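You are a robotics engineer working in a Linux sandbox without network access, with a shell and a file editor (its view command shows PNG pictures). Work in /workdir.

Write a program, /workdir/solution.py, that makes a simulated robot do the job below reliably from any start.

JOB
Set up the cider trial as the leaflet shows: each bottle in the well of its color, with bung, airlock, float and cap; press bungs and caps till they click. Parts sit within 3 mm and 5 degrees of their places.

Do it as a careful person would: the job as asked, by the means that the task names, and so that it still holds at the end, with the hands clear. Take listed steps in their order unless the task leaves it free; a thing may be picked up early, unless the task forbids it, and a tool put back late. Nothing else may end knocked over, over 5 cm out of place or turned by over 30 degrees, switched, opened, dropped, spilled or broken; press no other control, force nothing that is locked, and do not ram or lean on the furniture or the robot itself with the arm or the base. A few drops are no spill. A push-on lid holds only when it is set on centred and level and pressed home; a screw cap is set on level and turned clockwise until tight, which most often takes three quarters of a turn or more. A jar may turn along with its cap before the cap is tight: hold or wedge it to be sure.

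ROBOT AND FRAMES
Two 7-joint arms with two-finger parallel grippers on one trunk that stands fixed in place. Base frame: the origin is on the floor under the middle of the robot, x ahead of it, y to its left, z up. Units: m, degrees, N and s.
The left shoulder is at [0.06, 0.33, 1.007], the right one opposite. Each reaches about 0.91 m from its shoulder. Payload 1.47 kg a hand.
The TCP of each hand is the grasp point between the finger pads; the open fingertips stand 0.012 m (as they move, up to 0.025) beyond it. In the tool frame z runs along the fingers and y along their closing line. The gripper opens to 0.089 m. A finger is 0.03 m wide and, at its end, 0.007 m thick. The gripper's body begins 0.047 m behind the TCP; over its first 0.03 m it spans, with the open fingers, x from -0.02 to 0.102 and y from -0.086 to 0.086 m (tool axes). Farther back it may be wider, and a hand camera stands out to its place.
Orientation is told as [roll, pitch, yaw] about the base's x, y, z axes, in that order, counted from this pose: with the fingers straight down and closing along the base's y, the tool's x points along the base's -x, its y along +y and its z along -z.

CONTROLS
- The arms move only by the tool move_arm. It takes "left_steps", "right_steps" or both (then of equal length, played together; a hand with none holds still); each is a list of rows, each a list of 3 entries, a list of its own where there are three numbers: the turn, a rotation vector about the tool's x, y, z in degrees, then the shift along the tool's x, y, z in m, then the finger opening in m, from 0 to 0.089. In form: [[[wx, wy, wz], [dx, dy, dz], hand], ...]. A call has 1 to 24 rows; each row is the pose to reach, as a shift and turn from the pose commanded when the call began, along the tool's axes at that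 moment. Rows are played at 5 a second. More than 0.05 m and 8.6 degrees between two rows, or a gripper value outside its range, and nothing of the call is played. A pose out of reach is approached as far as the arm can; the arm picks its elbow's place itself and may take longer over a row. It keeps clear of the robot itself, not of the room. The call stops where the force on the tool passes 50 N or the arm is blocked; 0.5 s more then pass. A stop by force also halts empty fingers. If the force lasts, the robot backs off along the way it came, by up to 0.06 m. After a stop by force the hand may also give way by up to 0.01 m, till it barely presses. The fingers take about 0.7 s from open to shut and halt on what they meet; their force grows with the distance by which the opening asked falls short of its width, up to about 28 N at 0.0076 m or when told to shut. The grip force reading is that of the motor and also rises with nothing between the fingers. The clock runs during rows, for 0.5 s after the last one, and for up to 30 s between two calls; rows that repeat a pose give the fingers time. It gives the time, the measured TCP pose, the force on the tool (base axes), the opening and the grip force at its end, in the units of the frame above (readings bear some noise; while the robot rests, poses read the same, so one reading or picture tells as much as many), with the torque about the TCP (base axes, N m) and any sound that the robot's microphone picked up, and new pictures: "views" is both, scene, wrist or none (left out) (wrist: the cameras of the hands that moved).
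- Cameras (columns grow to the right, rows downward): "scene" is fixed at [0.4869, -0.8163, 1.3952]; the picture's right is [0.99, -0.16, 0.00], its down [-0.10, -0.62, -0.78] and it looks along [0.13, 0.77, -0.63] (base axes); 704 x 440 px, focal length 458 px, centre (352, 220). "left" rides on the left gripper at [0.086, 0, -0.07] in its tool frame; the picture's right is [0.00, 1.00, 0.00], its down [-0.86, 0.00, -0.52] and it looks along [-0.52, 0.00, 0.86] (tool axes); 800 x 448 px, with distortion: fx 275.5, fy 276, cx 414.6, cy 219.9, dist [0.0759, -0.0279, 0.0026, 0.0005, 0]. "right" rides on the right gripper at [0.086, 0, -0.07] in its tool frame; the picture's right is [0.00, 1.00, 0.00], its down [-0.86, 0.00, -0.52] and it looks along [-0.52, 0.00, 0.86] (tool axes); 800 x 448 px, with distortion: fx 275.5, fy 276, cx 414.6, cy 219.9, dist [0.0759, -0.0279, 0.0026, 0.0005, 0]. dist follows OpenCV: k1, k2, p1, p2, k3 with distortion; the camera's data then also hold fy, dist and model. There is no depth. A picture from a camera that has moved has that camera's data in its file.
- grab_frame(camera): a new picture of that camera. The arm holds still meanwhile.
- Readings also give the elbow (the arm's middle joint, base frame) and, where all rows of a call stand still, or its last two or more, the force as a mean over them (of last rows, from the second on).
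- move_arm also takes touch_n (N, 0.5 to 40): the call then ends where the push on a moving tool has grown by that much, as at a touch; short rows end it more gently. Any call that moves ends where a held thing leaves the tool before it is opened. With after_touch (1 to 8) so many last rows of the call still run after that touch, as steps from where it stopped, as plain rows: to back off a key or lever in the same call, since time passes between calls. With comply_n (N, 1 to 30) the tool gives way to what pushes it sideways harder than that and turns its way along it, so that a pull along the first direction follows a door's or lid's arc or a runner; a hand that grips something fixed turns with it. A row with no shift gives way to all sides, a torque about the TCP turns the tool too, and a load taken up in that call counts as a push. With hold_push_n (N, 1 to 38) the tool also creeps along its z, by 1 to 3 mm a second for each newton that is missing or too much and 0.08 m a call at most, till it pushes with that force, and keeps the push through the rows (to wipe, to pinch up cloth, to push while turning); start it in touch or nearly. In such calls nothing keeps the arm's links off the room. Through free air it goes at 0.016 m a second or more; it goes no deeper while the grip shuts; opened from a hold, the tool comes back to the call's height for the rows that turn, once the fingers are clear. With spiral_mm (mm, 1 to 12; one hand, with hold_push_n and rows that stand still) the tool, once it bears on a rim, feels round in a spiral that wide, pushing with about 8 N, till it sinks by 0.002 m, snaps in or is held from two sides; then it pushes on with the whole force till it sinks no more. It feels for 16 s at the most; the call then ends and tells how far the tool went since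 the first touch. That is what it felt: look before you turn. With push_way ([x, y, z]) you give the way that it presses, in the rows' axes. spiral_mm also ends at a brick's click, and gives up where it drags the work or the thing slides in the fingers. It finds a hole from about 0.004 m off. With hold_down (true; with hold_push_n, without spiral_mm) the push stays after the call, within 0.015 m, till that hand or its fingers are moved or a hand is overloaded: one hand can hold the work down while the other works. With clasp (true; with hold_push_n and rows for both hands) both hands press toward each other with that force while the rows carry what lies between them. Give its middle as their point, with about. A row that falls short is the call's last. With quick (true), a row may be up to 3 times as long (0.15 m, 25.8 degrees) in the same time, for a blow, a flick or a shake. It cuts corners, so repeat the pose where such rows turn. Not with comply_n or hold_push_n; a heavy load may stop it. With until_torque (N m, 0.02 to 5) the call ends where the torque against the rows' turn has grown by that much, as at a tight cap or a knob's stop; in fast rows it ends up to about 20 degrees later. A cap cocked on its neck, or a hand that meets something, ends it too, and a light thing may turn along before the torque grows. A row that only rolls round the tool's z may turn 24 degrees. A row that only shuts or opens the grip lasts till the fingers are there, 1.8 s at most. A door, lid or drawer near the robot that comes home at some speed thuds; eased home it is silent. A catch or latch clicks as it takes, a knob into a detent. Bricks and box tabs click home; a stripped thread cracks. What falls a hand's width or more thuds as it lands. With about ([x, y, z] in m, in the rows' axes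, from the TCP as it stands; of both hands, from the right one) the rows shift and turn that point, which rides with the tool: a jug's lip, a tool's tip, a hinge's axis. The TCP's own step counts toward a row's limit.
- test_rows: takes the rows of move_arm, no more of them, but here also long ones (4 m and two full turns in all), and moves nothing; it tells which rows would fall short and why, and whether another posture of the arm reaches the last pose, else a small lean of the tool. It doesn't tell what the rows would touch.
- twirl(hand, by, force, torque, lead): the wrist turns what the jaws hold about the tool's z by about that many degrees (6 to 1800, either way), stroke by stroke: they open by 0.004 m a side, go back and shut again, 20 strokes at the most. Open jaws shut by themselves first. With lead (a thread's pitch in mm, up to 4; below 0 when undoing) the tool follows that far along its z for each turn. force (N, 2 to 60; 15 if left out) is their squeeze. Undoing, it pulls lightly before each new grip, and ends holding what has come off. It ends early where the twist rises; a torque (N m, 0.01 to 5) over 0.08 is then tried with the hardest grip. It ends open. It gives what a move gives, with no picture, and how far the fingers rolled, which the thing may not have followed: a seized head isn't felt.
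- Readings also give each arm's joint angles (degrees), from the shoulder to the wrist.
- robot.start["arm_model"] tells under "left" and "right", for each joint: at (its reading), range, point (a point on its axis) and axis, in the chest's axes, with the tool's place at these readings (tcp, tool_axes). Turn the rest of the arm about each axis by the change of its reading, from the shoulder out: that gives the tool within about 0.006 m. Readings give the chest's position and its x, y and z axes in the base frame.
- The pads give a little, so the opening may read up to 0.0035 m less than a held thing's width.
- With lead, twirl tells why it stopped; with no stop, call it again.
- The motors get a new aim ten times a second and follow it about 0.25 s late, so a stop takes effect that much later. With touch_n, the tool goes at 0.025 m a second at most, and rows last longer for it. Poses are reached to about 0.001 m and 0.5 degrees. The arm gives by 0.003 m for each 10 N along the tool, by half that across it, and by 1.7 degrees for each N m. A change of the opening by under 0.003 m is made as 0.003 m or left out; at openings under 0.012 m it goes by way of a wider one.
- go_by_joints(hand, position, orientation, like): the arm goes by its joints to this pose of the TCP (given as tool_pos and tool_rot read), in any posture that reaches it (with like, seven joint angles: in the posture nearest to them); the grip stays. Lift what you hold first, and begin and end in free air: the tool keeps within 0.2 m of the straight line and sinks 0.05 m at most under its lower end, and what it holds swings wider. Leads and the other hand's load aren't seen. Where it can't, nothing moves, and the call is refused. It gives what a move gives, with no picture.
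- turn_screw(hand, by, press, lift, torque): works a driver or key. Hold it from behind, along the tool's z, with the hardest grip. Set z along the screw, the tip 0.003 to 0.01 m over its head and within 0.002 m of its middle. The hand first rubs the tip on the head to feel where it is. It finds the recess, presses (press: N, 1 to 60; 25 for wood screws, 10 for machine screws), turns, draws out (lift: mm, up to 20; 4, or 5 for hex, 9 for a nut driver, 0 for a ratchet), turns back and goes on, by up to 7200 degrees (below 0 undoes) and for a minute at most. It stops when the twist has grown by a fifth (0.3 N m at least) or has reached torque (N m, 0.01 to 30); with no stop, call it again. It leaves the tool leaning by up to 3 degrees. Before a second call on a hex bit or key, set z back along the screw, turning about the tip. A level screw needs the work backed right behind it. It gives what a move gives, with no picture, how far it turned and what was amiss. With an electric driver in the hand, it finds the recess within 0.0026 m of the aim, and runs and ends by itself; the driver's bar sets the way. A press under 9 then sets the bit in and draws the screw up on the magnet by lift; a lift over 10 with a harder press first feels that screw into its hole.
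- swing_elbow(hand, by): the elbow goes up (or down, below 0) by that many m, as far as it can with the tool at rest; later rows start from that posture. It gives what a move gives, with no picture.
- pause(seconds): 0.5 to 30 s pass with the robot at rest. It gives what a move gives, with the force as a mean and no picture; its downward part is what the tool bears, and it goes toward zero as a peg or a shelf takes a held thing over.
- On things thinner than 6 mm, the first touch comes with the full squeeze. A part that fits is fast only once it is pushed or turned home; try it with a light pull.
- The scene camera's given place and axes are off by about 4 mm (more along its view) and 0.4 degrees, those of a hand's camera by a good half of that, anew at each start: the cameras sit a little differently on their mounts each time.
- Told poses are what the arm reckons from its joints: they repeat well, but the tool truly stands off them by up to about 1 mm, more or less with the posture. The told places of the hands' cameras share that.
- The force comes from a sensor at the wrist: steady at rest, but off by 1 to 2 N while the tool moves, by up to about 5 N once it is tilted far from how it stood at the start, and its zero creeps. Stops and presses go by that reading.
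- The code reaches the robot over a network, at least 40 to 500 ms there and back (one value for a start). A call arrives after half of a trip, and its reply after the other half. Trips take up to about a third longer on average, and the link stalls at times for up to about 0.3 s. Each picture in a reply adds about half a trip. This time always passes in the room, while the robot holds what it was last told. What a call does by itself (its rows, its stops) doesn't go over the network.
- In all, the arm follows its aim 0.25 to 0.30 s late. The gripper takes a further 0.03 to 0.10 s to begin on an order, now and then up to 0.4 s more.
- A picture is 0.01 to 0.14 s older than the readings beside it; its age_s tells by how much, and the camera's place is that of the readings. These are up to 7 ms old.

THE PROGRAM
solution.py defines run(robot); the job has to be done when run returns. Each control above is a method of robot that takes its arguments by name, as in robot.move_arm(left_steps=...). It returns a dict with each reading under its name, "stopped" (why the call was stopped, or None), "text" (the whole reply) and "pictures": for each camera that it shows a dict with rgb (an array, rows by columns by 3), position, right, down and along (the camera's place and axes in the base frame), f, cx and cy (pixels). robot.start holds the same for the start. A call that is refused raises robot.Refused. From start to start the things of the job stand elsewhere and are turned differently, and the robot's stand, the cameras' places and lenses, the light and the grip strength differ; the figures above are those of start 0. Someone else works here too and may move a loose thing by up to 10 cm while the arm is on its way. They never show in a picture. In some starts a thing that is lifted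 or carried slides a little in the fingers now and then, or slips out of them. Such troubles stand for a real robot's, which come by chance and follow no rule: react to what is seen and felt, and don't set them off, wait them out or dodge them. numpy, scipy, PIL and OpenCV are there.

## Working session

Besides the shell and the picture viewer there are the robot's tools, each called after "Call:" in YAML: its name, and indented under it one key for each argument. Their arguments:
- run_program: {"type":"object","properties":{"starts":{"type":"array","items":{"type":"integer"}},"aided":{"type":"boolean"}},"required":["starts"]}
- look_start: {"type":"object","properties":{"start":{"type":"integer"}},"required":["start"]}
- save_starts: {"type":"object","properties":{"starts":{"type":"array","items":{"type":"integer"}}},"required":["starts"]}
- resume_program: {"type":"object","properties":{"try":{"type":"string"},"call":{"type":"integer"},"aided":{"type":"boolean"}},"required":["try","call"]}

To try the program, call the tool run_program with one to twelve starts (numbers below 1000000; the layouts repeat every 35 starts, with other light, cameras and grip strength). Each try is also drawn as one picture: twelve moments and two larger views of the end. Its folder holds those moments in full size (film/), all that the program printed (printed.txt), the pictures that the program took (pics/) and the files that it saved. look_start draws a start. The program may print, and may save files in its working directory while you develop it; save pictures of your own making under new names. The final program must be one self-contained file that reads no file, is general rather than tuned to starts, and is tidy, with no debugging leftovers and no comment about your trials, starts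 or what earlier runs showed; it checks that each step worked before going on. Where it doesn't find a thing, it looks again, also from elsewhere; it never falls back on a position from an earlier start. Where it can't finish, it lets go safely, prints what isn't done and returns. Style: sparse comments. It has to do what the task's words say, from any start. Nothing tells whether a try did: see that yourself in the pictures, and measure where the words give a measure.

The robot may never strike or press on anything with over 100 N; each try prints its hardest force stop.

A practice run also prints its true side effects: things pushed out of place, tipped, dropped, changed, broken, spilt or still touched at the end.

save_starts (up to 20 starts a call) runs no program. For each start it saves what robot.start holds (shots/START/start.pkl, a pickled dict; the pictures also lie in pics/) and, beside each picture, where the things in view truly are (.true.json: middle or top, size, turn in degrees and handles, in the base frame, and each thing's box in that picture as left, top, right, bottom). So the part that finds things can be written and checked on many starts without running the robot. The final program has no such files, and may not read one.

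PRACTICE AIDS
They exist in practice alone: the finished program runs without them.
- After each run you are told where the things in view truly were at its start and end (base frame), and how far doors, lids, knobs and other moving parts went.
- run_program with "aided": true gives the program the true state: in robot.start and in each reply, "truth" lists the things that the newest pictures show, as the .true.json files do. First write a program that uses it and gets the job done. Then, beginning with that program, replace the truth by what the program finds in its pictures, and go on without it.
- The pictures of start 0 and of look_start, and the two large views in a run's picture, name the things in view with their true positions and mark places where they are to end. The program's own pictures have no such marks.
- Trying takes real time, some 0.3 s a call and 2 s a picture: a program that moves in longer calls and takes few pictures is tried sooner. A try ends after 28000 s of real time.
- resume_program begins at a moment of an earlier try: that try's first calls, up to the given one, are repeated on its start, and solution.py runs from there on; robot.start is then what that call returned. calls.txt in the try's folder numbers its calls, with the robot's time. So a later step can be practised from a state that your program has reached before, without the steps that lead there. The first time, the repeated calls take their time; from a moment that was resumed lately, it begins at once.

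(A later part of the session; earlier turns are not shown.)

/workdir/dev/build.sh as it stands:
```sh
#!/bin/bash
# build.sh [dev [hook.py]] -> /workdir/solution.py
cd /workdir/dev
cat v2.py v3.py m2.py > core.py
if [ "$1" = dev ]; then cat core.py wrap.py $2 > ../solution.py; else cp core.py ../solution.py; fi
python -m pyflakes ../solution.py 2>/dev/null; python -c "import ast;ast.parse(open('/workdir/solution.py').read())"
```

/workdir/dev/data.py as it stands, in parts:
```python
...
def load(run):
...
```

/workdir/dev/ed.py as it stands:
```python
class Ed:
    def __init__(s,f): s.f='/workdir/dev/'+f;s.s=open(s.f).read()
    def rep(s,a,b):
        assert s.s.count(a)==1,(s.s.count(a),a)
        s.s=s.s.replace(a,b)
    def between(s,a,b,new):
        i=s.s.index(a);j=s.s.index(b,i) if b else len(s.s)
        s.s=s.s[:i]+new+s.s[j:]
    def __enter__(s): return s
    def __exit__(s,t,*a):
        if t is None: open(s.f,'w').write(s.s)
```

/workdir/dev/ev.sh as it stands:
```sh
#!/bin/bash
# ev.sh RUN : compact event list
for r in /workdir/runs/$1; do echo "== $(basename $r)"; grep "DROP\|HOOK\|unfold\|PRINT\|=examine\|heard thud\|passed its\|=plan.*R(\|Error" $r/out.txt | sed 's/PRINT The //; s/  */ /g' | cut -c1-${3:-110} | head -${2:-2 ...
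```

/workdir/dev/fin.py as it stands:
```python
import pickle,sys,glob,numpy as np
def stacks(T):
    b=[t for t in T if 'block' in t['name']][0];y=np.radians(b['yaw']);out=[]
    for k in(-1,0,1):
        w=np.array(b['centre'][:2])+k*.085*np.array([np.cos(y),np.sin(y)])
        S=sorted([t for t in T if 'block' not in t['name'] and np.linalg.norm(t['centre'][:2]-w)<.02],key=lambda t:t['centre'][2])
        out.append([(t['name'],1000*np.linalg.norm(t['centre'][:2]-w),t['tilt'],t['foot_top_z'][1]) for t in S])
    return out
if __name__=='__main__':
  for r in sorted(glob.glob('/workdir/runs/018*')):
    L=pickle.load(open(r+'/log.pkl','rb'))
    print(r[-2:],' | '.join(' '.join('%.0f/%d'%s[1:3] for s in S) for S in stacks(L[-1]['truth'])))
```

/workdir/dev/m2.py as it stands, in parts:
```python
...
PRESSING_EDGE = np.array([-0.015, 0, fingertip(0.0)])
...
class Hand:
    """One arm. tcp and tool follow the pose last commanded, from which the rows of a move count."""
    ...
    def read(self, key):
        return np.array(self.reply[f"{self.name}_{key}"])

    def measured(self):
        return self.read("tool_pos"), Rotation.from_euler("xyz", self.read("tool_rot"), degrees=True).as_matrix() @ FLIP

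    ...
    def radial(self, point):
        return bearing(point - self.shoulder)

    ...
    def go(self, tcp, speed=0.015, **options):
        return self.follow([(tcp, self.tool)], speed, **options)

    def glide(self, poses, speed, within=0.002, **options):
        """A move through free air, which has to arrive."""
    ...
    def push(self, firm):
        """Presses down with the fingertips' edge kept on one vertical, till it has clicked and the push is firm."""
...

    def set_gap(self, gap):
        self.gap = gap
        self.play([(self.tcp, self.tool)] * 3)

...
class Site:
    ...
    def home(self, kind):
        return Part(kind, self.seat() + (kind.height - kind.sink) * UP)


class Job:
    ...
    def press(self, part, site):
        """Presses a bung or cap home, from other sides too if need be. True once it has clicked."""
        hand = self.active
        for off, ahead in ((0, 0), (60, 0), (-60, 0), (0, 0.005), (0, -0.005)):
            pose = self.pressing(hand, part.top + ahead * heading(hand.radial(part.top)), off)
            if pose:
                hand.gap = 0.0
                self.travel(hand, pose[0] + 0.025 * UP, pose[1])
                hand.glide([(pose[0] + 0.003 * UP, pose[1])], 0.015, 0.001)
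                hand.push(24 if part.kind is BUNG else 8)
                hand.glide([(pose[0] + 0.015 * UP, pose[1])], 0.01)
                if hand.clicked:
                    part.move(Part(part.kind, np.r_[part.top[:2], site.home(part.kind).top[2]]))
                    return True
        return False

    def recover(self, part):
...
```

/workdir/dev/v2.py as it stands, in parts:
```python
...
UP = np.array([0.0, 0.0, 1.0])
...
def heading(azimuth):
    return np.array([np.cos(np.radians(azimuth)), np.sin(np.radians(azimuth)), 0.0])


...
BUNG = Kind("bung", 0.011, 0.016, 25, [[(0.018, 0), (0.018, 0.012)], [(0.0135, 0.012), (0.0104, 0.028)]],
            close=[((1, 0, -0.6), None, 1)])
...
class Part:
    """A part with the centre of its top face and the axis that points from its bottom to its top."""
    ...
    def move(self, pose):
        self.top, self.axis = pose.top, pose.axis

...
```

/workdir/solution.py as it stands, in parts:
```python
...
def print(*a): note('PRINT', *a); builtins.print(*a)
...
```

```bash
cd /workdir/dev; cat > x1.py <<'E'


def run(robot):
    np.set_printoptions(suppress=True, precision=4)
    hand = Hand(robot, "left"); hand.gap = 0.0
    tcp, tool = hand.tcp.copy(), hand.tool.copy()
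    edge = tcp + tool @ PRESSING_EDGE
    out = heading(hand.radial(tcp))
    def state(tag):
        T = [t for t in hand.reply['truth'] if np.linalg.norm(t['centre'][:2] - edge[:2]) < .01 and t['centre'][2] > .8]
        print(tag, hand.read('contact_force'), (hand.measured()[0] - tcp) * 1000, [(t['centre'], t['tilt'], t['foot_top_z']) for t in T if 'bung' in t['name']])
    hand.go(tcp); hand.reply = robot.grab_frame(camera='scene') | {k: v for k, v in hand.reply.items() if k != 'truth'}
    state('start')
    hand.clicked = True
    for ahead in (0.0, 0.008, 0.013):
        hand.glide([(tcp + ahead * out, tool)], 0.01)
        hand.glide([(tcp + ahead * out - (edge[2] - 0.899) * UP, tool)], 0.01)
        hand.push(20); state('down %.3f' % ahead)
        hand.glide([(tcp + ahead * out, tool)], 0.01); state('up')
E
cat v2.py v3.py m2.py x1.py > ../solution.py; sed -n 186,190p ../runs/026_start39/calls.txt | cut -c1-100
```

```text
186 350.4 s move_arm
187 351.7 s move_arm
188 354.0 s move_arm
189 360.0 s move_arm
190 361.9 s move_arm
```

Call:
resume_program:
  try: "026_start39"
  call: 188
  aided: true

```text
start 39: the program ran to its end; ended at 383 s after 21 calls; force stops 0; side effects: none; picture: runs/028_start39/film.png
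truly, at the start (base frame, m): soapstone block middle [0.76, -0.002, 0.757], turned -81.0 degrees; red label bottle middle [0.665, 0.328, 0.815], turned -93.0 degrees; airlock middle [0.595, -0.28, 0.789], turned -90.0 degrees; airlock float middle [0.595, -0.345, 0.769], turned -90.0 degrees; yellow label bottle middle [0.755, 0.324, 0.815], turned -93.0 degrees; airlock middle [0.685, -0.28, 0.789], turned -90.0 degrees; airlock float middle [0.685, -0.345, 0.769], turned -90.0 degrees; green label bottle middle [0.575, 0.333, 0.815], turned -93.0 degrees; airlock middle [0.775, -0.28, 0.789], turned -90.0 degrees; airlock float middle [0.775, -0.345, 0.769], turned -90.0 degrees; rubber bung middle [0.571, 0.238, 0.762], turned -93.0 degrees; dust cap middle [0.595, -0.411, 0.754], turned -90.0 degrees; rubber bung middle [0.661, 0.234, 0.762], turned -93.0 degrees; dust cap middle [0.685, -0.411, 0.754], turned -90.0 degrees; rubber bung middle [0.75, 0.229, 0.762], turned -93.0 degrees; dust cap middle [0.775, -0.411, 0.754], turned -90.0 degrees
truly, at the end (base frame, m): soapstone block middle [0.76, -0.002, 0.757], turned -81.0 degrees; red label bottle middle [0.746, 0.082, 0.816], turned -112.0 degrees; airlock middle [0.595, -0.28, 0.789], turned -90.0 degrees; airlock float middle [0.595, -0.345, 0.769], turned -90.0 degrees; yellow label bottle middle [0.76, -0.001, 0.816], turned -118.0 degrees; airlock middle [0.685, -0.28, 0.789], turned -90.0 degrees; airlock float middle [0.685, -0.345, 0.769], turned -90.0 degrees; green label bottle middle [0.772, -0.085, 0.816], turned -124.0 degrees; airlock middle [0.775, -0.28, 0.789], turned -90.0 degrees; airlock float middle [0.775, -0.345, 0.769], turned -90.0 degrees; rubber bung middle [0.772,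 -0.085, 0.882], turned -106.0 degrees; dust cap middle [0.595, -0.411, 0.754], turned -90.0 degrees; rubber bung middle [0.76, -0.001, 0.882], turned -108.0 degrees; dust cap middle [0.685, -0.411, 0.754], turned -90.0 degrees; rubber bung middle [0.746, 0.082, 0.882], turned -104.0 degrees; dust cap middle [0.775, -0.411, 0.754], turned -90.0 degrees
start [ 0.2 -0.3  0. ] [ 0.   0.  -0.1] [([0.746, 0.083, 0.882], 2, [0.868, 0.897])]
down 0.000 [ 1.3 -0.4 10.1] [  0.6   0.  -26.6] [([0.746, 0.083, 0.882], 2, [0.868, 0.897])]
up [ 0.4 -0.3  0. ] [-0.1  0.5 -0.3] [([0.746, 0.083, 0.882], 2, [0.868, 0.897])]
down 0.008 [ 0.1 -0.2  9.1] [  7.4  -2.4 -24.7] [([0.746, 0.083, 0.882], 2, [0.868, 0.897])]
up [ 0.2 -0.1 -0.1] [ 7.7 -2.7  0.3] [([0.746, 0.083, 0.882], 2, [0.868, 0.897])]
down 0.013 [-0.1 -0.2  8.9] [ 12.   -4.7 -24.8] [([0.746, 0.082, 0.882], 1, [0.868, 0.897])]
up [ 0.1 -0.4 -0.1] [11.7 -4.8  0.5] [([0.746, 0.082, 0.882], 1, [0.868, 0.897])]
```

```bash
cd /workdir/dev; python - <<'E'
s=open('x1.py').read()
s=s.replace("hand.push(20); state","hand.go(hand.tcp - 0.016 * UP, 0.0015, touch_n=20); state").replace("(0.0, 0.008, 0.013)","(0.0, 0.007, 0.012, -0.012, 0.012)").replace("edge[2] - 0.899","edge[2] - 0.898")
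open('x1.py','w').write(s)
E
cat v2.py v3.py m2.py x1.py > ../solution.py
```

```text
(no output)
```

Call:
resume_program:
  try: "026_start39"
  call: 188
  aided: true

```text
start 39: the program ran to its end; ended at 397 s after 22 calls; force stops 0; side effects: none; picture: runs/029_start39/film.png
truly, at the start (base frame, m): soapstone block middle [0.76, -0.002, 0.757], turned -81.0 degrees; red label bottle middle [0.665, 0.328, 0.815], turned -93.0 degrees; airlock middle [0.595, -0.28, 0.789], turned -90.0 degrees; airlock float middle [0.595, -0.345, 0.769], turned -90.0 degrees; yellow label bottle middle [0.755, 0.324, 0.815], turned -93.0 degrees; airlock middle [0.685, -0.28, 0.789], turned -90.0 degrees; airlock float middle [0.685, -0.345, 0.769], turned -90.0 degrees; green label bottle middle [0.575, 0.333, 0.815], turned -93.0 degrees; airlock middle [0.775, -0.28, 0.789], turned -90.0 degrees; airlock float middle [0.775, -0.345, 0.769], turned -90.0 degrees; rubber bung middle [0.571, 0.238, 0.762], turned -93.0 degrees; dust cap middle [0.595, -0.411, 0.754], turned -90.0 degrees; rubber bung middle [0.661, 0.234, 0.762], turned -93.0 degrees; dust cap middle [0.685, -0.411, 0.754], turned -90.0 degrees; rubber bung middle [0.75, 0.229, 0.762], turned -93.0 degrees; dust cap middle [0.775, -0.411, 0.754], turned -90.0 degrees
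truly, at the end (base frame, m): soapstone block middle [0.76, -0.002, 0.757], turned -81.0 degrees; red label bottle middle [0.746, 0.082, 0.816], turned -112.0 degrees; airlock middle [0.595, -0.28, 0.789], turned -90.0 degrees; airlock float middle [0.595, -0.345, 0.769], turned -90.0 degrees; yellow label bottle middle [0.76, -0.001, 0.816], turned -118.0 degrees; airlock middle [0.685, -0.28, 0.789], turned -90.0 degrees; airlock float middle [0.685, -0.345, 0.769], turned -90.0 degrees; green label bottle middle [0.772, -0.085, 0.816], turned -124.0 degrees; airlock middle [0.775, -0.28, 0.789], turned -90.0 degrees; airlock float middle [0.775, -0.345, 0.769], turned -90.0 degrees; rubber bung middle [0.772, -0.085, 0.882], turned -106.0 degrees; dust cap middle [0.595, -0.411, 0.754], turned -90.0 degrees; rubber bung middle [0.76, -0.001, 0.882], turned -108.0 degrees; dust cap middle [0.685, -0.411, 0.754], turned -90.0 degrees; rubber bung middle [0.746, 0.082, 0.882], turned -104.0 degrees; dust cap middle [0.775, -0.411, 0.754], turned -90.0 degrees
start [ 0.2 -0.3  0. ] [ 0.   0.  -0.1] [([0.746, 0.083, 0.882], 2, [0.868, 0.897])]
down 0.000 [-2.5  0.9 12.8] [  2.2  -0.6 -26.5] [([0.747, 0.082, 0.883], 1, [0.868, 0.897])]
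up [ 0.3 -0.3  0.1] [ 0.2  0.  -0.2] [([0.746, 0.083, 0.882], 2, [0.868, 0.897])]
down 0.007 [-1.9  0.4 12.1] [  8.3  -4.  -25.2] [([0.747, 0.082, 0.882], 0, [0.868, 0.896])]
up [ 0.1 -0.2 -0.2] [ 6.3 -2.2 -0.3] [([0.746, 0.082, 0.882], 0, [0.868, 0.896])]
down 0.012 [-1.8  0.1 13.1] [ 13.2  -4.9 -25.2] [([0.748, 0.082, 0.882], 1, [0.868, 0.897])]
up [ 0.2 -0.2  0. ] [11.4 -3.3 -0.6] [([0.746, 0.082, 0.882], 0, [0.868, 0.896])]
down -0.012 [-3.8  1.3 13.8] [-10.1   3.6 -25.2] [([0.747, 0.082, 0.882], 1, [0.868, 0.896])]
up [ 0.  -0.3  0.1] [-11.4   4.6   0.2] [([0.746, 0.082, 0.882], 0, [0.868, 0.896])]
down 0.012 [-1.7  0.5 13.1] [ 12.6  -5.  -25.3] [([0.748, 0.081, 0.882], 1, [0.868, 0.897])]
up [ 0.1 -0.3 -0.1] [11.5 -3.8  0.1] [([0.746, 0.082, 0.882], 0, [0.868, 0.896])]
```

```bash
cd /workdir/dev; cp m2.py m2_027.py; python - <<'E'
from ed import Ed
with Ed('m2.py') as e:
    e.rep("""                    part.move(Part(part.kind, np.r_[part.top[:2], site.home(part.kind).top[2]]))
                    return True
        return False
""","""                    part.move(site.home(part.kind))
                    if part.kind is BUNG:
                        hand.even_out(part.top)
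                    return True
        return False
""")
    e.rep('''    def set_gap(self, gap):
''','''    def even_out(self, top):
        """Presses all round the middle of a part's top, to take out any lean that is left."""
        tool = self.tool
        for off in (120, -120, 0):
            tcp = top + 0.008 * heading(self.radial(top) + off) - tool @ PRESSING_EDGE
            self.glide([(tcp + 0.004 * UP, tool)], 0.01)
            self.go(tcp - 0.014 * UP, 0.0015, touch_n=18)
            self.glide([(tcp + 0.008 * UP, tool)], 0.01)

    def set_gap(self, gap):
''')
E
./build.sh dev; awk 'length>120{print FILENAME":"FNR": "length}' v2.py v3.py m2.py | tr '\n' ' '; python -m black --version; python -m flake8 --version; python -m pycodestyle --version
```

```text
v2.py:84: 123 v2.py:238: 123 v2.py:435: 123 v2.py:452: 121 v3.py:58: 128 m2.py:74: 122 m2.py:210: 122 m2.py:449: 121 m2.py:451: 122 m2.py:505: 128 m2.py:507: 124 m2.py:537: 123 m2.py:729: 125 m2.py:747: 123 m2.py:753: 127 
python3.13: No module named black
python3.13: No module named flake8
python3.13: No module named pycodestyle
```

Call:
run_program:
  starts: [112,113,114,115,116,117,118,119]
  aided: true

```text
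start 112: the program ran to its end; ended at 783 s after 422 calls; force stops 0; side effects: none; picture: runs/030_start112/film.png
truly, at the start (base frame, m): soapstone block middle [0.718, -0.065, 0.757], turned -118.0 degrees; red label bottle middle [0.663, 0.347, 0.815], turned -76.0 degrees; airlock middle [0.586, -0.316, 0.789], turned -90.0 degrees; airlock float middle [0.586, -0.381, 0.769], turned -90.0 degrees; yellow label bottle middle [0.75, 0.369, 0.815], turned -76.0 degrees; airlock middle [0.676, -0.315, 0.789], turned -90.0 degrees; airlock float middle [0.676, -0.38, 0.769], turned -90.0 degrees; green label bottle middle [0.576, 0.325, 0.815], turned -76.0 degrees; airlock middle [0.766, -0.314, 0.789], turned -90.0 degrees; airlock float middle [0.766, -0.379, 0.769], turned -90.0 degrees; rubber bung middle [0.599, 0.233, 0.762], turned -76.0 degrees; dust cap middle [0.587, -0.447, 0.754], turned -90.0 degrees; rubber bung middle [0.686, 0.255, 0.762], turned -76.0 degrees; dust cap middle [0.677, -0.446, 0.754], turned -90.0 degrees; rubber bung middle [0.773, 0.277, 0.762], turned -76.0 degrees; dust cap middle [0.767, -0.445, 0.754], turned -90.0 degrees
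truly, at the end (base frame, m): soapstone block middle [0.718, -0.065, 0.757], turned -118.0 degrees; red label bottle middle [0.758, 0.01, 0.816], turned -102.0 degrees; airlock middle [0.758, 0.009, 0.911], turned -65.0 degrees; airlock float middle [0.758, 0.008, 0.92], turned -57.0 degrees; yellow label bottle middle [0.718, -0.065, 0.816], turned -110.0 degrees; airlock middle [0.717, -0.065, 0.911], turned -67.0 degrees; airlock float middle [0.718, -0.067, 0.92], turned -60.0 degrees; green label bottle middle [0.678, -0.139, 0.816], turned -112.0 degrees; airlock middle [0.677, -0.14, 0.911], turned -74.0 degrees; airlock float middle [0.678, -0.14, 0.92], turned -68.0 degrees; rubber bung middle [0.678, -0.139, 0.882], turned -103.0 degrees; dust cap middle [0.758, 0.009, 0.949], turned -50.0 degrees; rubber bung middle [0.718, -0.065, 0.882], turned -102.0 degrees; dust cap middle [0.717, -0.065, 0.949], turned -57.0 degrees; rubber bung middle [0.758, 0.01, 0.882], turned -98.0 degrees; dust cap middle [0.677, -0.14, 0.949], turned -62.0 degrees

start 113: the program ran to its end; ended at 806 s after 414 calls; force stops 0; side effects: none; picture: runs/030_start113/film.png
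truly, at the start (base frame, m): soapstone block middle [0.703, -0.024, 0.757], turned -93.0 degrees; red label bottle middle [0.659, 0.348, 0.815], turned -88.0 degrees; airlock middle [0.595, -0.28, 0.789], turned -90.0 degrees; airlock float middle [0.595, -0.345, 0.769], turned -90.0 degrees; yellow label bottle middle [0.749, 0.352, 0.815], turned -88.0 degrees; airlock middle [0.685, -0.28, 0.789], turned -90.0 degrees; airlock float middle [0.685, -0.345, 0.769], turned -90.0 degrees; green label bottle middle [0.569, 0.344, 0.815], turned -88.0 degrees; airlock middle [0.775, -0.28, 0.789], turned -90.0 degrees; airlock float middle [0.775, -0.345, 0.769], turned -90.0 degrees; rubber bung middle [0.573, 0.25, 0.762], turned -88.0 degrees; dust cap middle [0.595, -0.411, 0.754], turned -90.0 degrees; rubber bung middle [0.663, 0.253, 0.762], turned -88.0 degrees; dust cap middle [0.685, -0.411, 0.754], turned -90.0 degrees; rubber bung middle [0.753, 0.257, 0.762], turned -88.0 degrees; dust cap middle [0.775, -0.411, 0.754], turned -90.0 degrees
truly, at the end (base frame, m): soapstone block middle [0.704, -0.024, 0.757], turned -93.0 degrees; red label bottle middle [0.709, 0.061, 0.816], turned -111.0 degrees; airlock middle [0.709, 0.061, 0.911], turned -64.0 degrees; airlock float middle [0.71, 0.061, 0.92], turned -60.0 degrees; yellow label bottle middle [0.704, -0.024, 0.816], turned -118.0 degrees; airlock middle [0.704, -0.024, 0.912], turned -69.0 degrees; airlock float middle [0.703, -0.023, 0.92], turned -62.0 degrees; green label bottle middle [0.699, -0.108, 0.816], turned -124.0 degrees; airlock middle [0.699, -0.108, 0.911], turned -76.0 degrees; airlock float middle [0.699, -0.108, 0.92], turned -69.0 degrees; rubber bung middle [0.699,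 -0.108, 0.882], turned -111.0 degrees; dust cap middle [0.709, 0.061, 0.949], turned -47.0 degrees; rubber bung middle [0.704, -0.024, 0.882], turned -107.0 degrees; dust cap middle [0.703, -0.023, 0.949], turned -56.0 degrees; rubber bung middle [0.709, 0.061, 0.882], turned -102.0 degrees; dust cap middle [0.699, -0.108, 0.949], turned -64.0 degrees

start 114: the program ran to its end; ended at 853 s after 413 calls; force stops 0; side effects: none; picture: runs/030_start114/film.png
truly, at the start (base frame, m): soapstone block middle [0.718, -0.009, 0.757], turned -109.0 degrees; red label bottle middle [0.674, 0.344, 0.815], turned -85.0 degrees; airlock middle [0.591, -0.288, 0.789], turned -91.0 degrees; airlock float middle [0.591, -0.353, 0.769], turned -91.0 degrees; yellow label bottle middle [0.764, 0.352, 0.815], turned -85.0 degrees; airlock middle [0.681, -0.289, 0.789], turned -91.0 degrees; airlock float middle [0.681, -0.354, 0.769], turned -91.0 degrees; green label bottle middle [0.585, 0.337, 0.815], turned -85.0 degrees; airlock middle [0.771, -0.29, 0.789], turned -91.0 degrees; airlock float middle [0.771, -0.355, 0.769], turned -91.0 degrees; rubber bung middle [0.592, 0.242, 0.762], turned -85.0 degrees; dust cap middle [0.59, -0.419, 0.754], turned -91.0 degrees; rubber bung middle [0.682, 0.249, 0.762], turned -85.0 degrees; dust cap middle [0.68, -0.42, 0.754], turned -91.0 degrees; rubber bung middle [0.772, 0.257, 0.762], turned -85.0 degrees; dust cap middle [0.77, -0.421, 0.754], turned -91.0 degrees
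truly, at the end (base frame, m): soapstone block middle [0.718, -0.009, 0.757], turned -109.0 degrees; red label bottle middle [0.745, 0.071, 0.816], turned -107.0 degrees; airlock middle [0.745, 0.071, 0.911], turned -65.0 degrees; airlock float middle [0.746, 0.071, 0.92], turned -57.0 degrees; yellow label bottle middle [0.718, -0.01, 0.816], turned -114.0 degrees; airlock middle [0.718, -0.01, 0.911], turned -68.0 degrees; airlock float middle [0.719, -0.01, 0.92], turned -60.0 degrees; green label bottle middle [0.691, -0.089, 0.816], turned -120.0 degrees; airlock middle [0.691, -0.089, 0.911], turned -73.0 degrees; airlock float middle [0.691, -0.088, 0.92], turned -67.0 degrees; rubber bung middle [0.691, -0.089, 0.882], turned -109.0 degrees; dust cap middle [0.745, 0.071, 0.949], turned -50.0 degrees; rubber bung middle [0.718, -0.01, 0.882], turned -104.0 degrees; dust cap middle [0.718, -0.01, 0.949], turned -56.0 degrees; rubber bung middle [0.745, 0.071, 0.882], turned -99.0 degrees; dust cap middle [0.691, -0.089, 0.949], turned -62.0 degrees

start 115: the program ran to its end; ended at 848 s after 429 calls; force stops 0; side effects: none; picture: runs/030_start115/film.png
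truly, at the start (base frame, m): soapstone block middle [0.749, 0.018, 0.757], turned -91.0 degrees; red label bottle middle [0.672, 0.356, 0.815], turned -81.0 degrees; airlock middle [0.595, -0.28, 0.789], turned -90.0 degrees; airlock float middle [0.595, -0.345, 0.769], turned -90.0 degrees; yellow label bottle middle [0.761, 0.37, 0.815], turned -81.0 degrees; airlock middle [0.685, -0.28, 0.789], turned -90.0 degrees; airlock float middle [0.685, -0.345, 0.769], turned -90.0 degrees; green label bottle middle [0.583, 0.343, 0.815], turned -81.0 degrees; airlock middle [0.775, -0.28, 0.789], turned -90.0 degrees; airlock float middle [0.775, -0.345, 0.769], turned -90.0 degrees; rubber bung middle [0.598, 0.249, 0.762], turned -81.0 degrees; dust cap middle [0.595, -0.411, 0.754], turned -90.0 degrees; rubber bung middle [0.687, 0.263, 0.762], turned -81.0 degrees; dust cap middle [0.685, -0.411, 0.754], turned -90.0 degrees; rubber bung middle [0.776, 0.276, 0.762], turned -81.0 degrees; dust cap middle [0.775, -0.411, 0.754], turned -90.0 degrees
truly, at the end (base frame, m): soapstone block middle [0.749, 0.018, 0.757], turned -91.0 degrees; red label bottle middle [0.751, 0.103, 0.816], turned -102.0 degrees; airlock middle [0.751, 0.103, 0.911], turned -64.0 degrees; airlock float middle [0.752, 0.103, 0.92], turned -55.0 degrees; yellow label bottle middle [0.749, 0.018, 0.816], turned -109.0 degrees; airlock middle [0.749, 0.018, 0.912], turned -68.0 degrees; airlock float middle [0.749, 0.018, 0.92], turned -61.0 degrees; green label bottle middle [0.747, -0.066, 0.816], turned -113.0 degrees; airlock middle [0.747, -0.066, 0.911], turned -73.0 degrees; airlock float middle [0.747, -0.066, 0.92], turned -67.0 degrees; rubber bung middle [0.747, -0.066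, 0.882], turned -105.0 degrees; dust cap middle [0.751, 0.103, 0.949], turned -59.0 degrees; rubber bung middle [0.749, 0.018, 0.882], turned -100.0 degrees; dust cap middle [0.749, 0.018, 0.949], turned -55.0 degrees; rubber bung middle [0.751, 0.103, 0.882], turned -94.0 degrees; dust cap middle [0.747, -0.066, 0.949], turned -62.0 degrees
The cap: the arm did not get through.

start 116: the program ran to its end; ended at 1098 s after 487 calls; force stops 0; side effects: none; picture: runs/030_start116/film.png
truly, at the start (base frame, m): soapstone block middle [0.761, 0.002, 0.757], turned -91.0 degrees; red label bottle middle [0.66, 0.359, 0.815], turned -81.0 degrees; airlock middle [0.595, -0.28, 0.789], turned -90.0 degrees; airlock float middle [0.595, -0.345, 0.769], turned -90.0 degrees; yellow label bottle middle [0.749, 0.373, 0.815], turned -81.0 degrees; airlock middle [0.685, -0.28, 0.789], turned -90.0 degrees; airlock float middle [0.685, -0.345, 0.769], turned -90.0 degrees; green label bottle middle [0.571, 0.345, 0.815], turned -81.0 degrees; airlock middle [0.775, -0.28, 0.789], turned -90.0 degrees; airlock float middle [0.775, -0.345, 0.769], turned -90.0 degrees; rubber bung middle [0.585, 0.251, 0.762], turned -81.0 degrees; dust cap middle [0.595, -0.411, 0.754], turned -90.0 degrees; rubber bung middle [0.674, 0.265, 0.762], turned -81.0 degrees; dust cap middle [0.685, -0.411, 0.754], turned -90.0 degrees; rubber bung middle [0.763, 0.279, 0.762], turned -81.0 degrees; dust cap middle [0.775, -0.411, 0.754], turned -90.0 degrees
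truly, at the end (base frame, m): soapstone block middle [0.761, 0.002, 0.757], turned -91.0 degrees; red label bottle middle [0.762, 0.087, 0.816], turned -103.0 degrees; airlock middle [0.762, 0.087, 0.911], turned -65.0 degrees; airlock float middle [0.763, 0.086, 0.92], turned 51.0 degrees; yellow label bottle middle [0.761, 0.002, 0.816], turned -109.0 degrees; airlock middle [0.761, 0.002, 0.911], turned -70.0 degrees; airlock float middle [0.76, 0.002, 0.92], turned -63.0 degrees; green label bottle middle [0.759, -0.082, 0.816], turned -113.0 degrees; airlock middle [0.76, -0.083, 0.911], turned -75.0 degrees; airlock float middle [0.759, -0.083, 0.92], turned -58.0 degrees; rubber bung middle [0.759, -0.082, 0.882], turned -105.0 degrees; dust cap middle [0.762, 0.087, 0.949], turned -50.0 degrees; rubber bung middle [0.761, 0.002, 0.882], turned -100.0 degrees; dust cap middle [0.761, 0.002, 0.949], turned -57.0 degrees; rubber bung middle [0.762, 0.087, 0.882], turned -94.0 degrees; dust cap middle [0.76, -0.083, 0.949], turned -64.0 degrees
The float: it slipped out of the fingers.
The float: it is not where it was.

start 117: the program ran to its end; ended at 801 s after 409 calls; force stops 0; side effects: none; picture: runs/030_start117/film.png
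truly, at the start (base frame, m): soapstone block middle [0.737, -0.068, 0.757], turned -120.0 degrees; red label bottle middle [0.685, 0.334, 0.815], turned -89.0 degrees; airlock middle [0.595, -0.28, 0.789], turned -90.0 degrees; airlock float middle [0.595, -0.345, 0.769], turned -90.0 degrees; yellow label bottle middle [0.775, 0.336, 0.815], turned -89.0 degrees; airlock middle [0.685, -0.28, 0.789], turned -90.0 degrees; airlock float middle [0.685, -0.345, 0.769], turned -90.0 degrees; green label bottle middle [0.595, 0.332, 0.815], turned -89.0 degrees; airlock middle [0.775, -0.28, 0.789], turned -90.0 degrees; airlock float middle [0.775, -0.345, 0.769], turned -90.0 degrees; rubber bung middle [0.597, 0.237, 0.762], turned -89.0 degrees; dust cap middle [0.595, -0.411, 0.754], turned -90.0 degrees; rubber bung middle [0.687, 0.239, 0.762], turned -89.0 degrees; dust cap middle [0.685, -0.411, 0.754], turned -90.0 degrees; rubber bung middle [0.777, 0.241, 0.762], turned -89.0 degrees; dust cap middle [0.775, -0.411, 0.754], turned -90.0 degrees
truly, at the end (base frame, m): soapstone block middle [0.738, -0.068, 0.757], turned -120.0 degrees; red label bottle middle [0.78, 0.006, 0.816], turned -112.0 degrees; airlock middle [0.78, 0.005, 0.911], turned -70.0 degrees; airlock float middle [0.78, 0.005, 0.92], turned -71.0 degrees; yellow label bottle middle [0.738, -0.069, 0.816], turned -120.0 degrees; airlock middle [0.738, -0.068, 0.911], turned -73.0 degrees; airlock float middle [0.738, -0.069, 0.92], turned -67.0 degrees; green label bottle middle [0.695, -0.141, 0.816], turned -126.0 degrees; airlock middle [0.695, -0.142, 0.911], turned -77.0 degrees; airlock float middle [0.695, -0.142, 0.92], turned -61.0 degrees; rubber bung middle [0.695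, -0.141, 0.882], turned -114.0 degrees; dust cap middle [0.78, 0.005, 0.949], turned -56.0 degrees; rubber bung middle [0.738, -0.069, 0.882], turned -109.0 degrees; dust cap middle [0.738, -0.068, 0.949], turned -55.0 degrees; rubber bung middle [0.78, 0.006, 0.882], turned -105.0 degrees; dust cap middle [0.695, -0.142, 0.949], turned -66.0 degrees

start 118: the program ran to its end; ended at 776 s after 411 calls; force stops 0; side effects: none; picture: runs/030_start118/film.png
truly, at the start (base frame, m): soapstone block middle [0.726, -0.053, 0.757], turned -82.0 degrees; red label bottle middle [0.684, 0.336, 0.815], turned -87.0 degrees; airlock middle [0.588, -0.298, 0.789], turned -92.0 degrees; airlock float middle [0.586, -0.363, 0.769], turned -92.0 degrees; yellow label bottle middle [0.774, 0.34, 0.815], turned -87.0 degrees; airlock middle [0.678, -0.301, 0.789], turned -92.0 degrees; airlock float middle [0.676, -0.366, 0.769], turned -92.0 degrees; green label bottle middle [0.594, 0.332, 0.815], turned -87.0 degrees; airlock middle [0.768, -0.304, 0.789], turned -92.0 degrees; airlock float middle [0.766, -0.369, 0.769], turned -92.0 degrees; rubber bung middle [0.598, 0.237, 0.762], turned -87.0 degrees; dust cap middle [0.584, -0.429, 0.754], turned -92.0 degrees; rubber bung middle [0.688, 0.241, 0.762], turned -87.0 degrees; dust cap middle [0.674, -0.432, 0.754], turned -92.0 degrees; rubber bung middle [0.778, 0.245, 0.762], turned -87.0 degrees; dust cap middle [0.764, -0.435, 0.754], turned -92.0 degrees
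truly, at the end (base frame, m): soapstone block middle [0.726, -0.053, 0.757], turned -82.0 degrees; red label bottle middle [0.715, 0.031, 0.816], turned -113.0 degrees; airlock middle [0.715, 0.031, 0.911], turned -66.0 degrees; airlock float middle [0.715, 0.03, 0.92], turned -60.0 degrees; yellow label bottle middle [0.726, -0.054, 0.816], turned -117.0 degrees; airlock middle [0.726, -0.053, 0.912], turned -73.0 degrees; airlock float middle [0.725, -0.053, 0.92], turned -63.0 degrees; green label bottle middle [0.737, -0.138, 0.816], turned -122.0 degrees; airlock middle [0.737, -0.138, 0.911], turned -77.0 degrees; airlock float middle [0.738, -0.138, 0.92], turned -79.0 degrees; rubber bung middle [0.737, -0.138, 0.882], turned -110.0 degrees; dust cap middle [0.715, 0.031, 0.949], turned -52.0 degrees; rubber bung middle [0.726, -0.054, 0.882], turned -108.0 degrees; dust cap middle [0.726, -0.053, 0.949], turned -59.0 degrees; rubber bung middle [0.715, 0.031, 0.882], turned -104.0 degrees; dust cap middle [0.737, -0.138, 0.949], turned -67.0 degrees

start 119: the program ran to its end; ended at 844 s after 428 calls; force stops 0; side effects: none; picture: runs/030_start119/film.png
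truly, at the start (base frame, m): soapstone block middle [0.744, 0.009, 0.757], turned -93.0 degrees; red label bottle middle [0.674, 0.339, 0.815], turned -98.0 degrees; airlock middle [0.591, -0.292, 0.789], turned -93.0 degrees; airlock float middle [0.588, -0.357, 0.769], turned -93.0 degrees; yellow label bottle middle [0.763, 0.327, 0.815], turned -98.0 degrees; airlock middle [0.681, -0.297, 0.789], turned -93.0 degrees; airlock float middle [0.677, -0.362, 0.769], turned -93.0 degrees; green label bottle middle [0.585, 0.351, 0.815], turned -98.0 degrees; airlock middle [0.771, -0.301, 0.789], turned -93.0 degrees; airlock float middle [0.767, -0.366, 0.769], turned -93.0 degrees; rubber bung middle [0.572, 0.257, 0.762], turned -98.0 degrees; dust cap middle [0.584, -0.423, 0.754], turned -93.0 degrees; rubber bung middle [0.661, 0.245, 0.762], turned -98.0 degrees; dust cap middle [0.674, -0.427, 0.754], turned -93.0 degrees; rubber bung middle [0.75, 0.232, 0.762], turned -98.0 degrees; dust cap middle [0.764, -0.432, 0.754], turned -93.0 degrees
truly, at the end (base frame, m): soapstone block middle [0.744, 0.009, 0.757], turned -93.0 degrees; red label bottle middle [0.749, 0.095, 0.816], turned -122.0 degrees; airlock middle [0.748, 0.095, 0.911], turned -72.0 degrees; airlock float middle [0.749, 0.096, 0.92], turned -58.0 degrees; yellow label bottle middle [0.744, 0.009, 0.816], turned -123.0 degrees; airlock middle [0.744, 0.009, 0.911], turned -71.0 degrees; airlock float middle [0.744, 0.011, 0.92], turned -66.0 degrees; green label bottle middle [0.739, -0.075, 0.816], turned -130.0 degrees; airlock middle [0.739, -0.075, 0.911], turned -75.0 degrees; airlock float middle [0.739, -0.074, 0.92], turned -70.0 degrees; rubber bung middle [0.739, -0.075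, 0.882], turned -119.0 degrees; dust cap middle [0.748, 0.095, 0.949], turned -49.0 degrees; rubber bung middle [0.744, 0.009, 0.882], turned -114.0 degrees; dust cap middle [0.744, 0.009, 0.949], turned -57.0 degrees; rubber bung middle [0.749, 0.095, 0.882], turned -98.0 degrees; dust cap middle [0.739, -0.075, 0.949], turned -63.0 degrees
The bung: it is not where it was.
```

```bash
cd /workdir/dev; python - <<'E'
from fin import *
for r in sorted(glob.glob('/workdir/runs/030*')):
    L=pickle.load(open(r+'/log.pkl','rb'))
    full=[e['truth'] for e in L if e.get('truth') and len(e['truth'])>=16]
    print(r[-12:],' | '.join(' '.join('%.1f/%d'%s[1:3] for s in S) for S in stacks(full[-1])), 'maxF %.0f'%max(np.linalg.norm(e[h+'_contact_force']) for e in L if 'time_s' in e for h in ('left','right')))
E
python t42.py '030*' | tail -6; ./ev.sh '030_start11[69]' 30 150
```

```text
030_start112 0.1/0 0.1/0 1.1/0 2.1/0 1.1/0 | 0.0/0 0.0/0 1.0/0 2.0/0 1.0/0 | 1.1/0 1.1/0 1.1/0 0.1/0 1.1/0 maxF 28
030_start113 0.6/0 0.6/0 0.6/0 1.6/0 0.6/0 | 0.0/0 0.0/1 0.0/1 1.4/1 1.4/1 | 1.0/0 1.0/0 1.0/0 1.0/0 1.0/0 maxF 27
030_start114 0.8/0 0.8/0 0.8/0 0.5/0 0.8/0 | 1.0/0 1.0/0 1.0/0 1.4/0 1.0/0 | 0.8/0 0.8/0 0.8/0 1.5/0 0.8/0 maxF 27
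030_start115 0.5/0 0.5/0 0.5/0 1.5/0 0.5/0 | 0.0/0 0.0/0 0.0/0 0.0/0 0.0/0 | 1.1/0 1.1/0 1.1/0 1.1/0 1.1/0 maxF 27
030_start116 0.5/0 0.5/0 0.5/0 1.1/0 0.5/0 | 0.0/0 0.0/0 0.0/0 1.0/0 0.0/0 | 1.1/0 1.1/0 0.5/0 0.5/0 0.5/0 maxF 25
030_start117 0.6/0 0.6/0 0.8/0 0.8/0 0.8/0 | 1.0/0 1.0/0 0.0/0 1.0/0 0.0/0 | 0.8/0 0.8/0 0.6/0 0.6/0 0.6/0 maxF 27
030_start118 0.8/0 0.8/0 0.8/0 1.4/0 0.8/0 | 1.0/0 1.0/0 0.0/0 1.0/0 0.0/0 | 1.2/0 1.2/0 1.2/0 0.8/0 1.2/0 maxF 30
030_start119 1.2/0 1.2/0 1.2/0 2.2/0 1.2/0 | 0.0/0 0.0/0 0.0/0 2.0/0 0.0/0 | 1.0/0 1.0/0 1.0/0 2.0/0 1.0/0 maxF 26
030_start114 [ 1.  -0.2  0.3 -0.5 -0.1 -1.   0.4 12.1 26.9 24.   4.  26.3 12.3]
1 24 [ 1.   -0.04  0.3  -0.35  0.06 -0.61 -0.09  7.65 20.14 22.38  2.12 20.1  12.6 ] 
     [0.   0.35 0.35 0.81 1.06 0.68 0.5  2.51 4.41 0.99 0.93 4.21 0.72]
0 0 [nan nan nan nan nan nan nan nan nan nan nan nan nan] 
     [nan nan nan nan nan nan nan nan nan nan nan nan nan]
[0 7 9 6 2 0 0 0]
== 030_start116
 3.7 unfold left [ 28. -5. 3. 112. 0. 73. -150.] [ 2. -24. -13. 126. 0. 48. -11.]
 8.1 unfold right [-58. -23. 47. 123. 17. 74. 161.] [ 3. -24. -14. 126. -0. 48. -11.]
 590.8 float: it slipped out of the fingers.
 622.4 =examine (float[ 0.6444 -0.3537 0.762 ][ 0.94 -0.34 -0.01] 0.805) cpu 3s
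 622.4 =plan (right G(-20,0,w26) ([ 0.66 -0.177 0.743] R(14,60)))
 635.4 =plan (right G(-21,0,w26) ([ 0.66 -0.177 0.743] R(14,60)))
 682.0 float: it is not where it was.
 727.3 =examine (float[ 0.6959 -0.1682 0.7532][ 0.97 0.25 -0.03] 0.819) cpu 4s
 727.3 =plan (right G(15,30,w26) ([ 0.6 -0.168 0.743] R(-4,32))) cpu 5s
== 030_start119
 3.5 unfold left [ 27. 1. 7. 112. -0. 67. -146.] [ 3. -25. -14. 126. 0. 48. -11.]
 6.9 unfold right [ 73. -45. -41. 126. -28. 91. -139.] [ 3. -24. -14. 126. -0. 48. -11.]
 316.0 bung: it is not where it was.
 334.7 =examine (bung[0.715 0.3068 0.776 ] 1.000) cpu 6s/workdir/dev/t42.py:25: RuntimeWarning: Mean of empty slice.
  for h in (1,0): print(h,(R[:,0]==h).sum(),R[R[:,0]==h].mean(0).round(2),'\n    ',R[R[:,0]==h].std(0).round(2))
numpy/_core/_methods.py:136: RuntimeWarning: invalid value encountered in divide
  ret = um.true_divide(
numpy/_core/_methods.py:222: RuntimeWarning: Degrees of freedom <= 0 for slice
  ret = _var(a, axis=axis, dtype=dtype, out=out, ddof=ddof,
numpy/_core/_methods.py:180: RuntimeWarning: invalid value encountered in divide
  arrmean = um.true_divide(arrmean, div, out=arrmean,
numpy/_core/_methods.py:211: RuntimeWarning: invalid value encountered in divide
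  ret = um.true_divide(
```

```bash
cd /workdir/dev; awk '$1>583 && $1<800' ../runs/030_start116/out.txt | grep -v "=measure" | cut -c1-150; python - <<'E'
from lg import *
G=L('030_start116');last=None
for i,e in enumerate(G):
    if 'time_s' in e and 580<e['time_s']<800 and e['truth']:
        T=[t for t in e['truth'] if t['name']=='airlock float']
        s=[(t['centre'],t['tilt']) for t in T if not (abs(t['centre'][1]+.345)<.002 and t['centre'][0]>.68 and t['tilt']==0)]
        k=str([(np.round(np.array(c)/.008),round(t/10)) for c,t in s])
        if k!=last: print(i,e['time_s'],e['tag'],s,e['right_finger_gap']);last=k
E
```

```text
 588.5   =pick True
 588.5  >insert #267  right float[ 0.5946 -0.3442  0.7894] site[0.762 0.086]
 590.8    stopped stopped in row 8 (right hand): the held thing left the tool; the commanded pose is now the
 590.8 PRINT The float: it slipped out of the fingers.
 590.8  >recover #268  float[ 0.5946 -0.3442  0.7894]
 592.7  >search #269  float[ 0.5946 -0.3442  0.7894]
 598.2    =identify (float[ 0.6204 -0.3317  0.7677][0.32 0.95 0.03] 0.469)
 598.2    =identify (float[ 0.6446 -0.3533  0.7623][ 0.94 -0.34  0.05] 0.961)
 598.2    =identify (float[ 0.6448 -0.3531  0.7631][ 0.94 -0.33  0.09] 0.971)
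 598.2    =identify (float[0.7645 0.1428 0.7554][ 1.    0.04 -0.05] 0.512)
 598.2    =identify (float[ 0.6512 -0.7439  0.7577][-0.35  0.94  0.03] 0.607)
 598.2   >examine #273  float[ 0.6448 -0.3531  0.7631][ 0.94 -0.33  0.09]
 611.0     =identify (float[ 0.605  -0.339   0.7606][-0.94  0.35 -0.01] 0.805) cpu 3s
 622.4    =examine (float[ 0.6444 -0.3537  0.762 ][ 0.94 -0.34 -0.01] 0.805) cpu 3s
 622.4  >plan #283  float[ 0.6444 -0.3537  0.762 ][ 0.94 -0.34 -0.01] site[0.762 0.086]
 622.4   =plan (right G(-20,0,w26) ([ 0.66  -0.177  0.743] R(14,60)))
 622.4  >pick #283  right float[ 0.6444 -0.3537  0.762 ][ 0.94 -0.34 -0.01] G(-20,0,w26)
 635.4   =pick False
 635.4  >plan #289  float[ 0.6453 -0.3541  0.7659][ 0.93 -0.36  0.13] site[0.762 0.086]
 635.4   =plan (right G(-21,0,w26) ([ 0.66  -0.177  0.743] R(14,60)))
 635.4  >pick #289  right float[ 0.6453 -0.3541  0.7659][ 0.93 -0.36  0.13] G(-21,0,w26)
 651.0   =pick True
 651.0  >put_down #296  right float[ 0.6449 -0.3541  0.7661][ 0.93 -0.35  0.13] [ 0.66  -0.177  0.743] R(14,60)
 659.8    stopped stopped in row 12 (right hand): the force on the tool changed by as much as was asked; the
 659.8     release at [ 0.6512 -0.1796  0.7733] F [ 1.  -0.2  2. ] part z 0.7850
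 664.0  >plan #300  float[ 0.66   -0.177   0.7851] site[0.762 0.086]
 664.0   =plan (left G(-40,30,w26) None)
 664.0  >pick #300  left float[ 0.66   -0.177   0.7851] G(-40,30,w26)
 682.0 PRINT The float: it is not where it was.
 682.0  >recover #305  float[ 0.66   -0.177   0.7851]
 684.4  >search #306  float[ 0.66   -0.177   0.7851]
 704.2    =identify (float[ 0.696  -0.1674  0.755 ][0.96 0.25 0.11] 0.950)
 704.2    =identify (float[ 0.696  -0.1674  0.7549][0.96 0.25 0.1 ] 0.980)
 704.2    =identify (float[ 0.696  -0.1674  0.755 ][0.96 0.25 0.11] 0.970)
 704.2    =identify (float[ 0.6833 -0.628   0.7556][ 1.   -0.06  0.01] 0.785)
 704.2    =identify (float[ 0.6841 -0.6198  0.7615][0.91 0.33 0.25] 0.799)
 704.2   >examine #313  float[ 0.696  -0.1674  0.7549][0.96 0.25 0.1 ]
 716.0     =identify (float[ 0.6958 -0.1679  0.7526][ 0.97  0.26 -0.03] 0.819) cpu 3s
 727.3    =examine (float[ 0.6959 -0.1682  0.7532][ 0.97  0.25 -0.03] 0.819) cpu 4s
 727.3  >plan #323  float[ 0.6959 -0.1682  0.7532][ 0.97  0.25 -0.03] site[0.762 0.086]
 727.3   =plan (right G(15,30,w26) ([ 0.6   -0.168  0.743] R(-4,32))) cpu 5s
 727.3  >pick #323  right float[ 0.6959 -0.1682  0.7532][ 0.97  0.25 -0.03] G(15,30,w26)
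 751.9   =pick True
 751.9  >put_down #331  right float[ 0.6955 -0.1684  0.7505][ 0.97  0.25 -0.03] [ 0.6   -0.168  0.743] R(-4,32)
 758.1    stopped stopped in row 13 (right hand): the force on the tool changed by as much as was asked; the
 758.1     release at [ 0.5975 -0.1677  0.77  ] F [ 1.  -0.1  0.9] part z 0.7523
 762.1  >plan #335  float[ 0.6209 -0.1696  0.7562][ 1.   -0.07  0.  ] site[0.762 0.086]
 762.1   =plan (right G(-4,-25,w26) None) cpu 6s
 762.1  >pick #335  right float[ 0.6209 -0.1696  0.7562][ 1.   -0.07  0.  ] G(-4,-25,w26)
 792.9   =pick True
 792.9  >insert #344  right float[ 0.6213 -0.1696  0.7553][ 1.   -0.08  0.03] site[0.762 0.086]
260 580.5 pick float [([0.595, -0.345, 0.769], 0)] 0.0887
267 590.8 insert float [([0.625, -0.348, 0.761], 90)] 0.0
296 656.7 put_down float [([0.663, -0.177, 0.79], 30)] 0.0264
297 659.8 put_down float [([0.663, -0.177, 0.764], 30)] 0.0264
298 661.5 put_down float [([0.676, -0.174, 0.753], 90)] 0.048
331 754.8 put_down float [([0.6, -0.168, 0.783], 88)] 0.0264
332 758.1 put_down float [([0.601, -0.168, 0.753], 88)] 0.0264
344 798.8 insert float [([0.66, -0.032, 0.904], 28)] 0.0264
```

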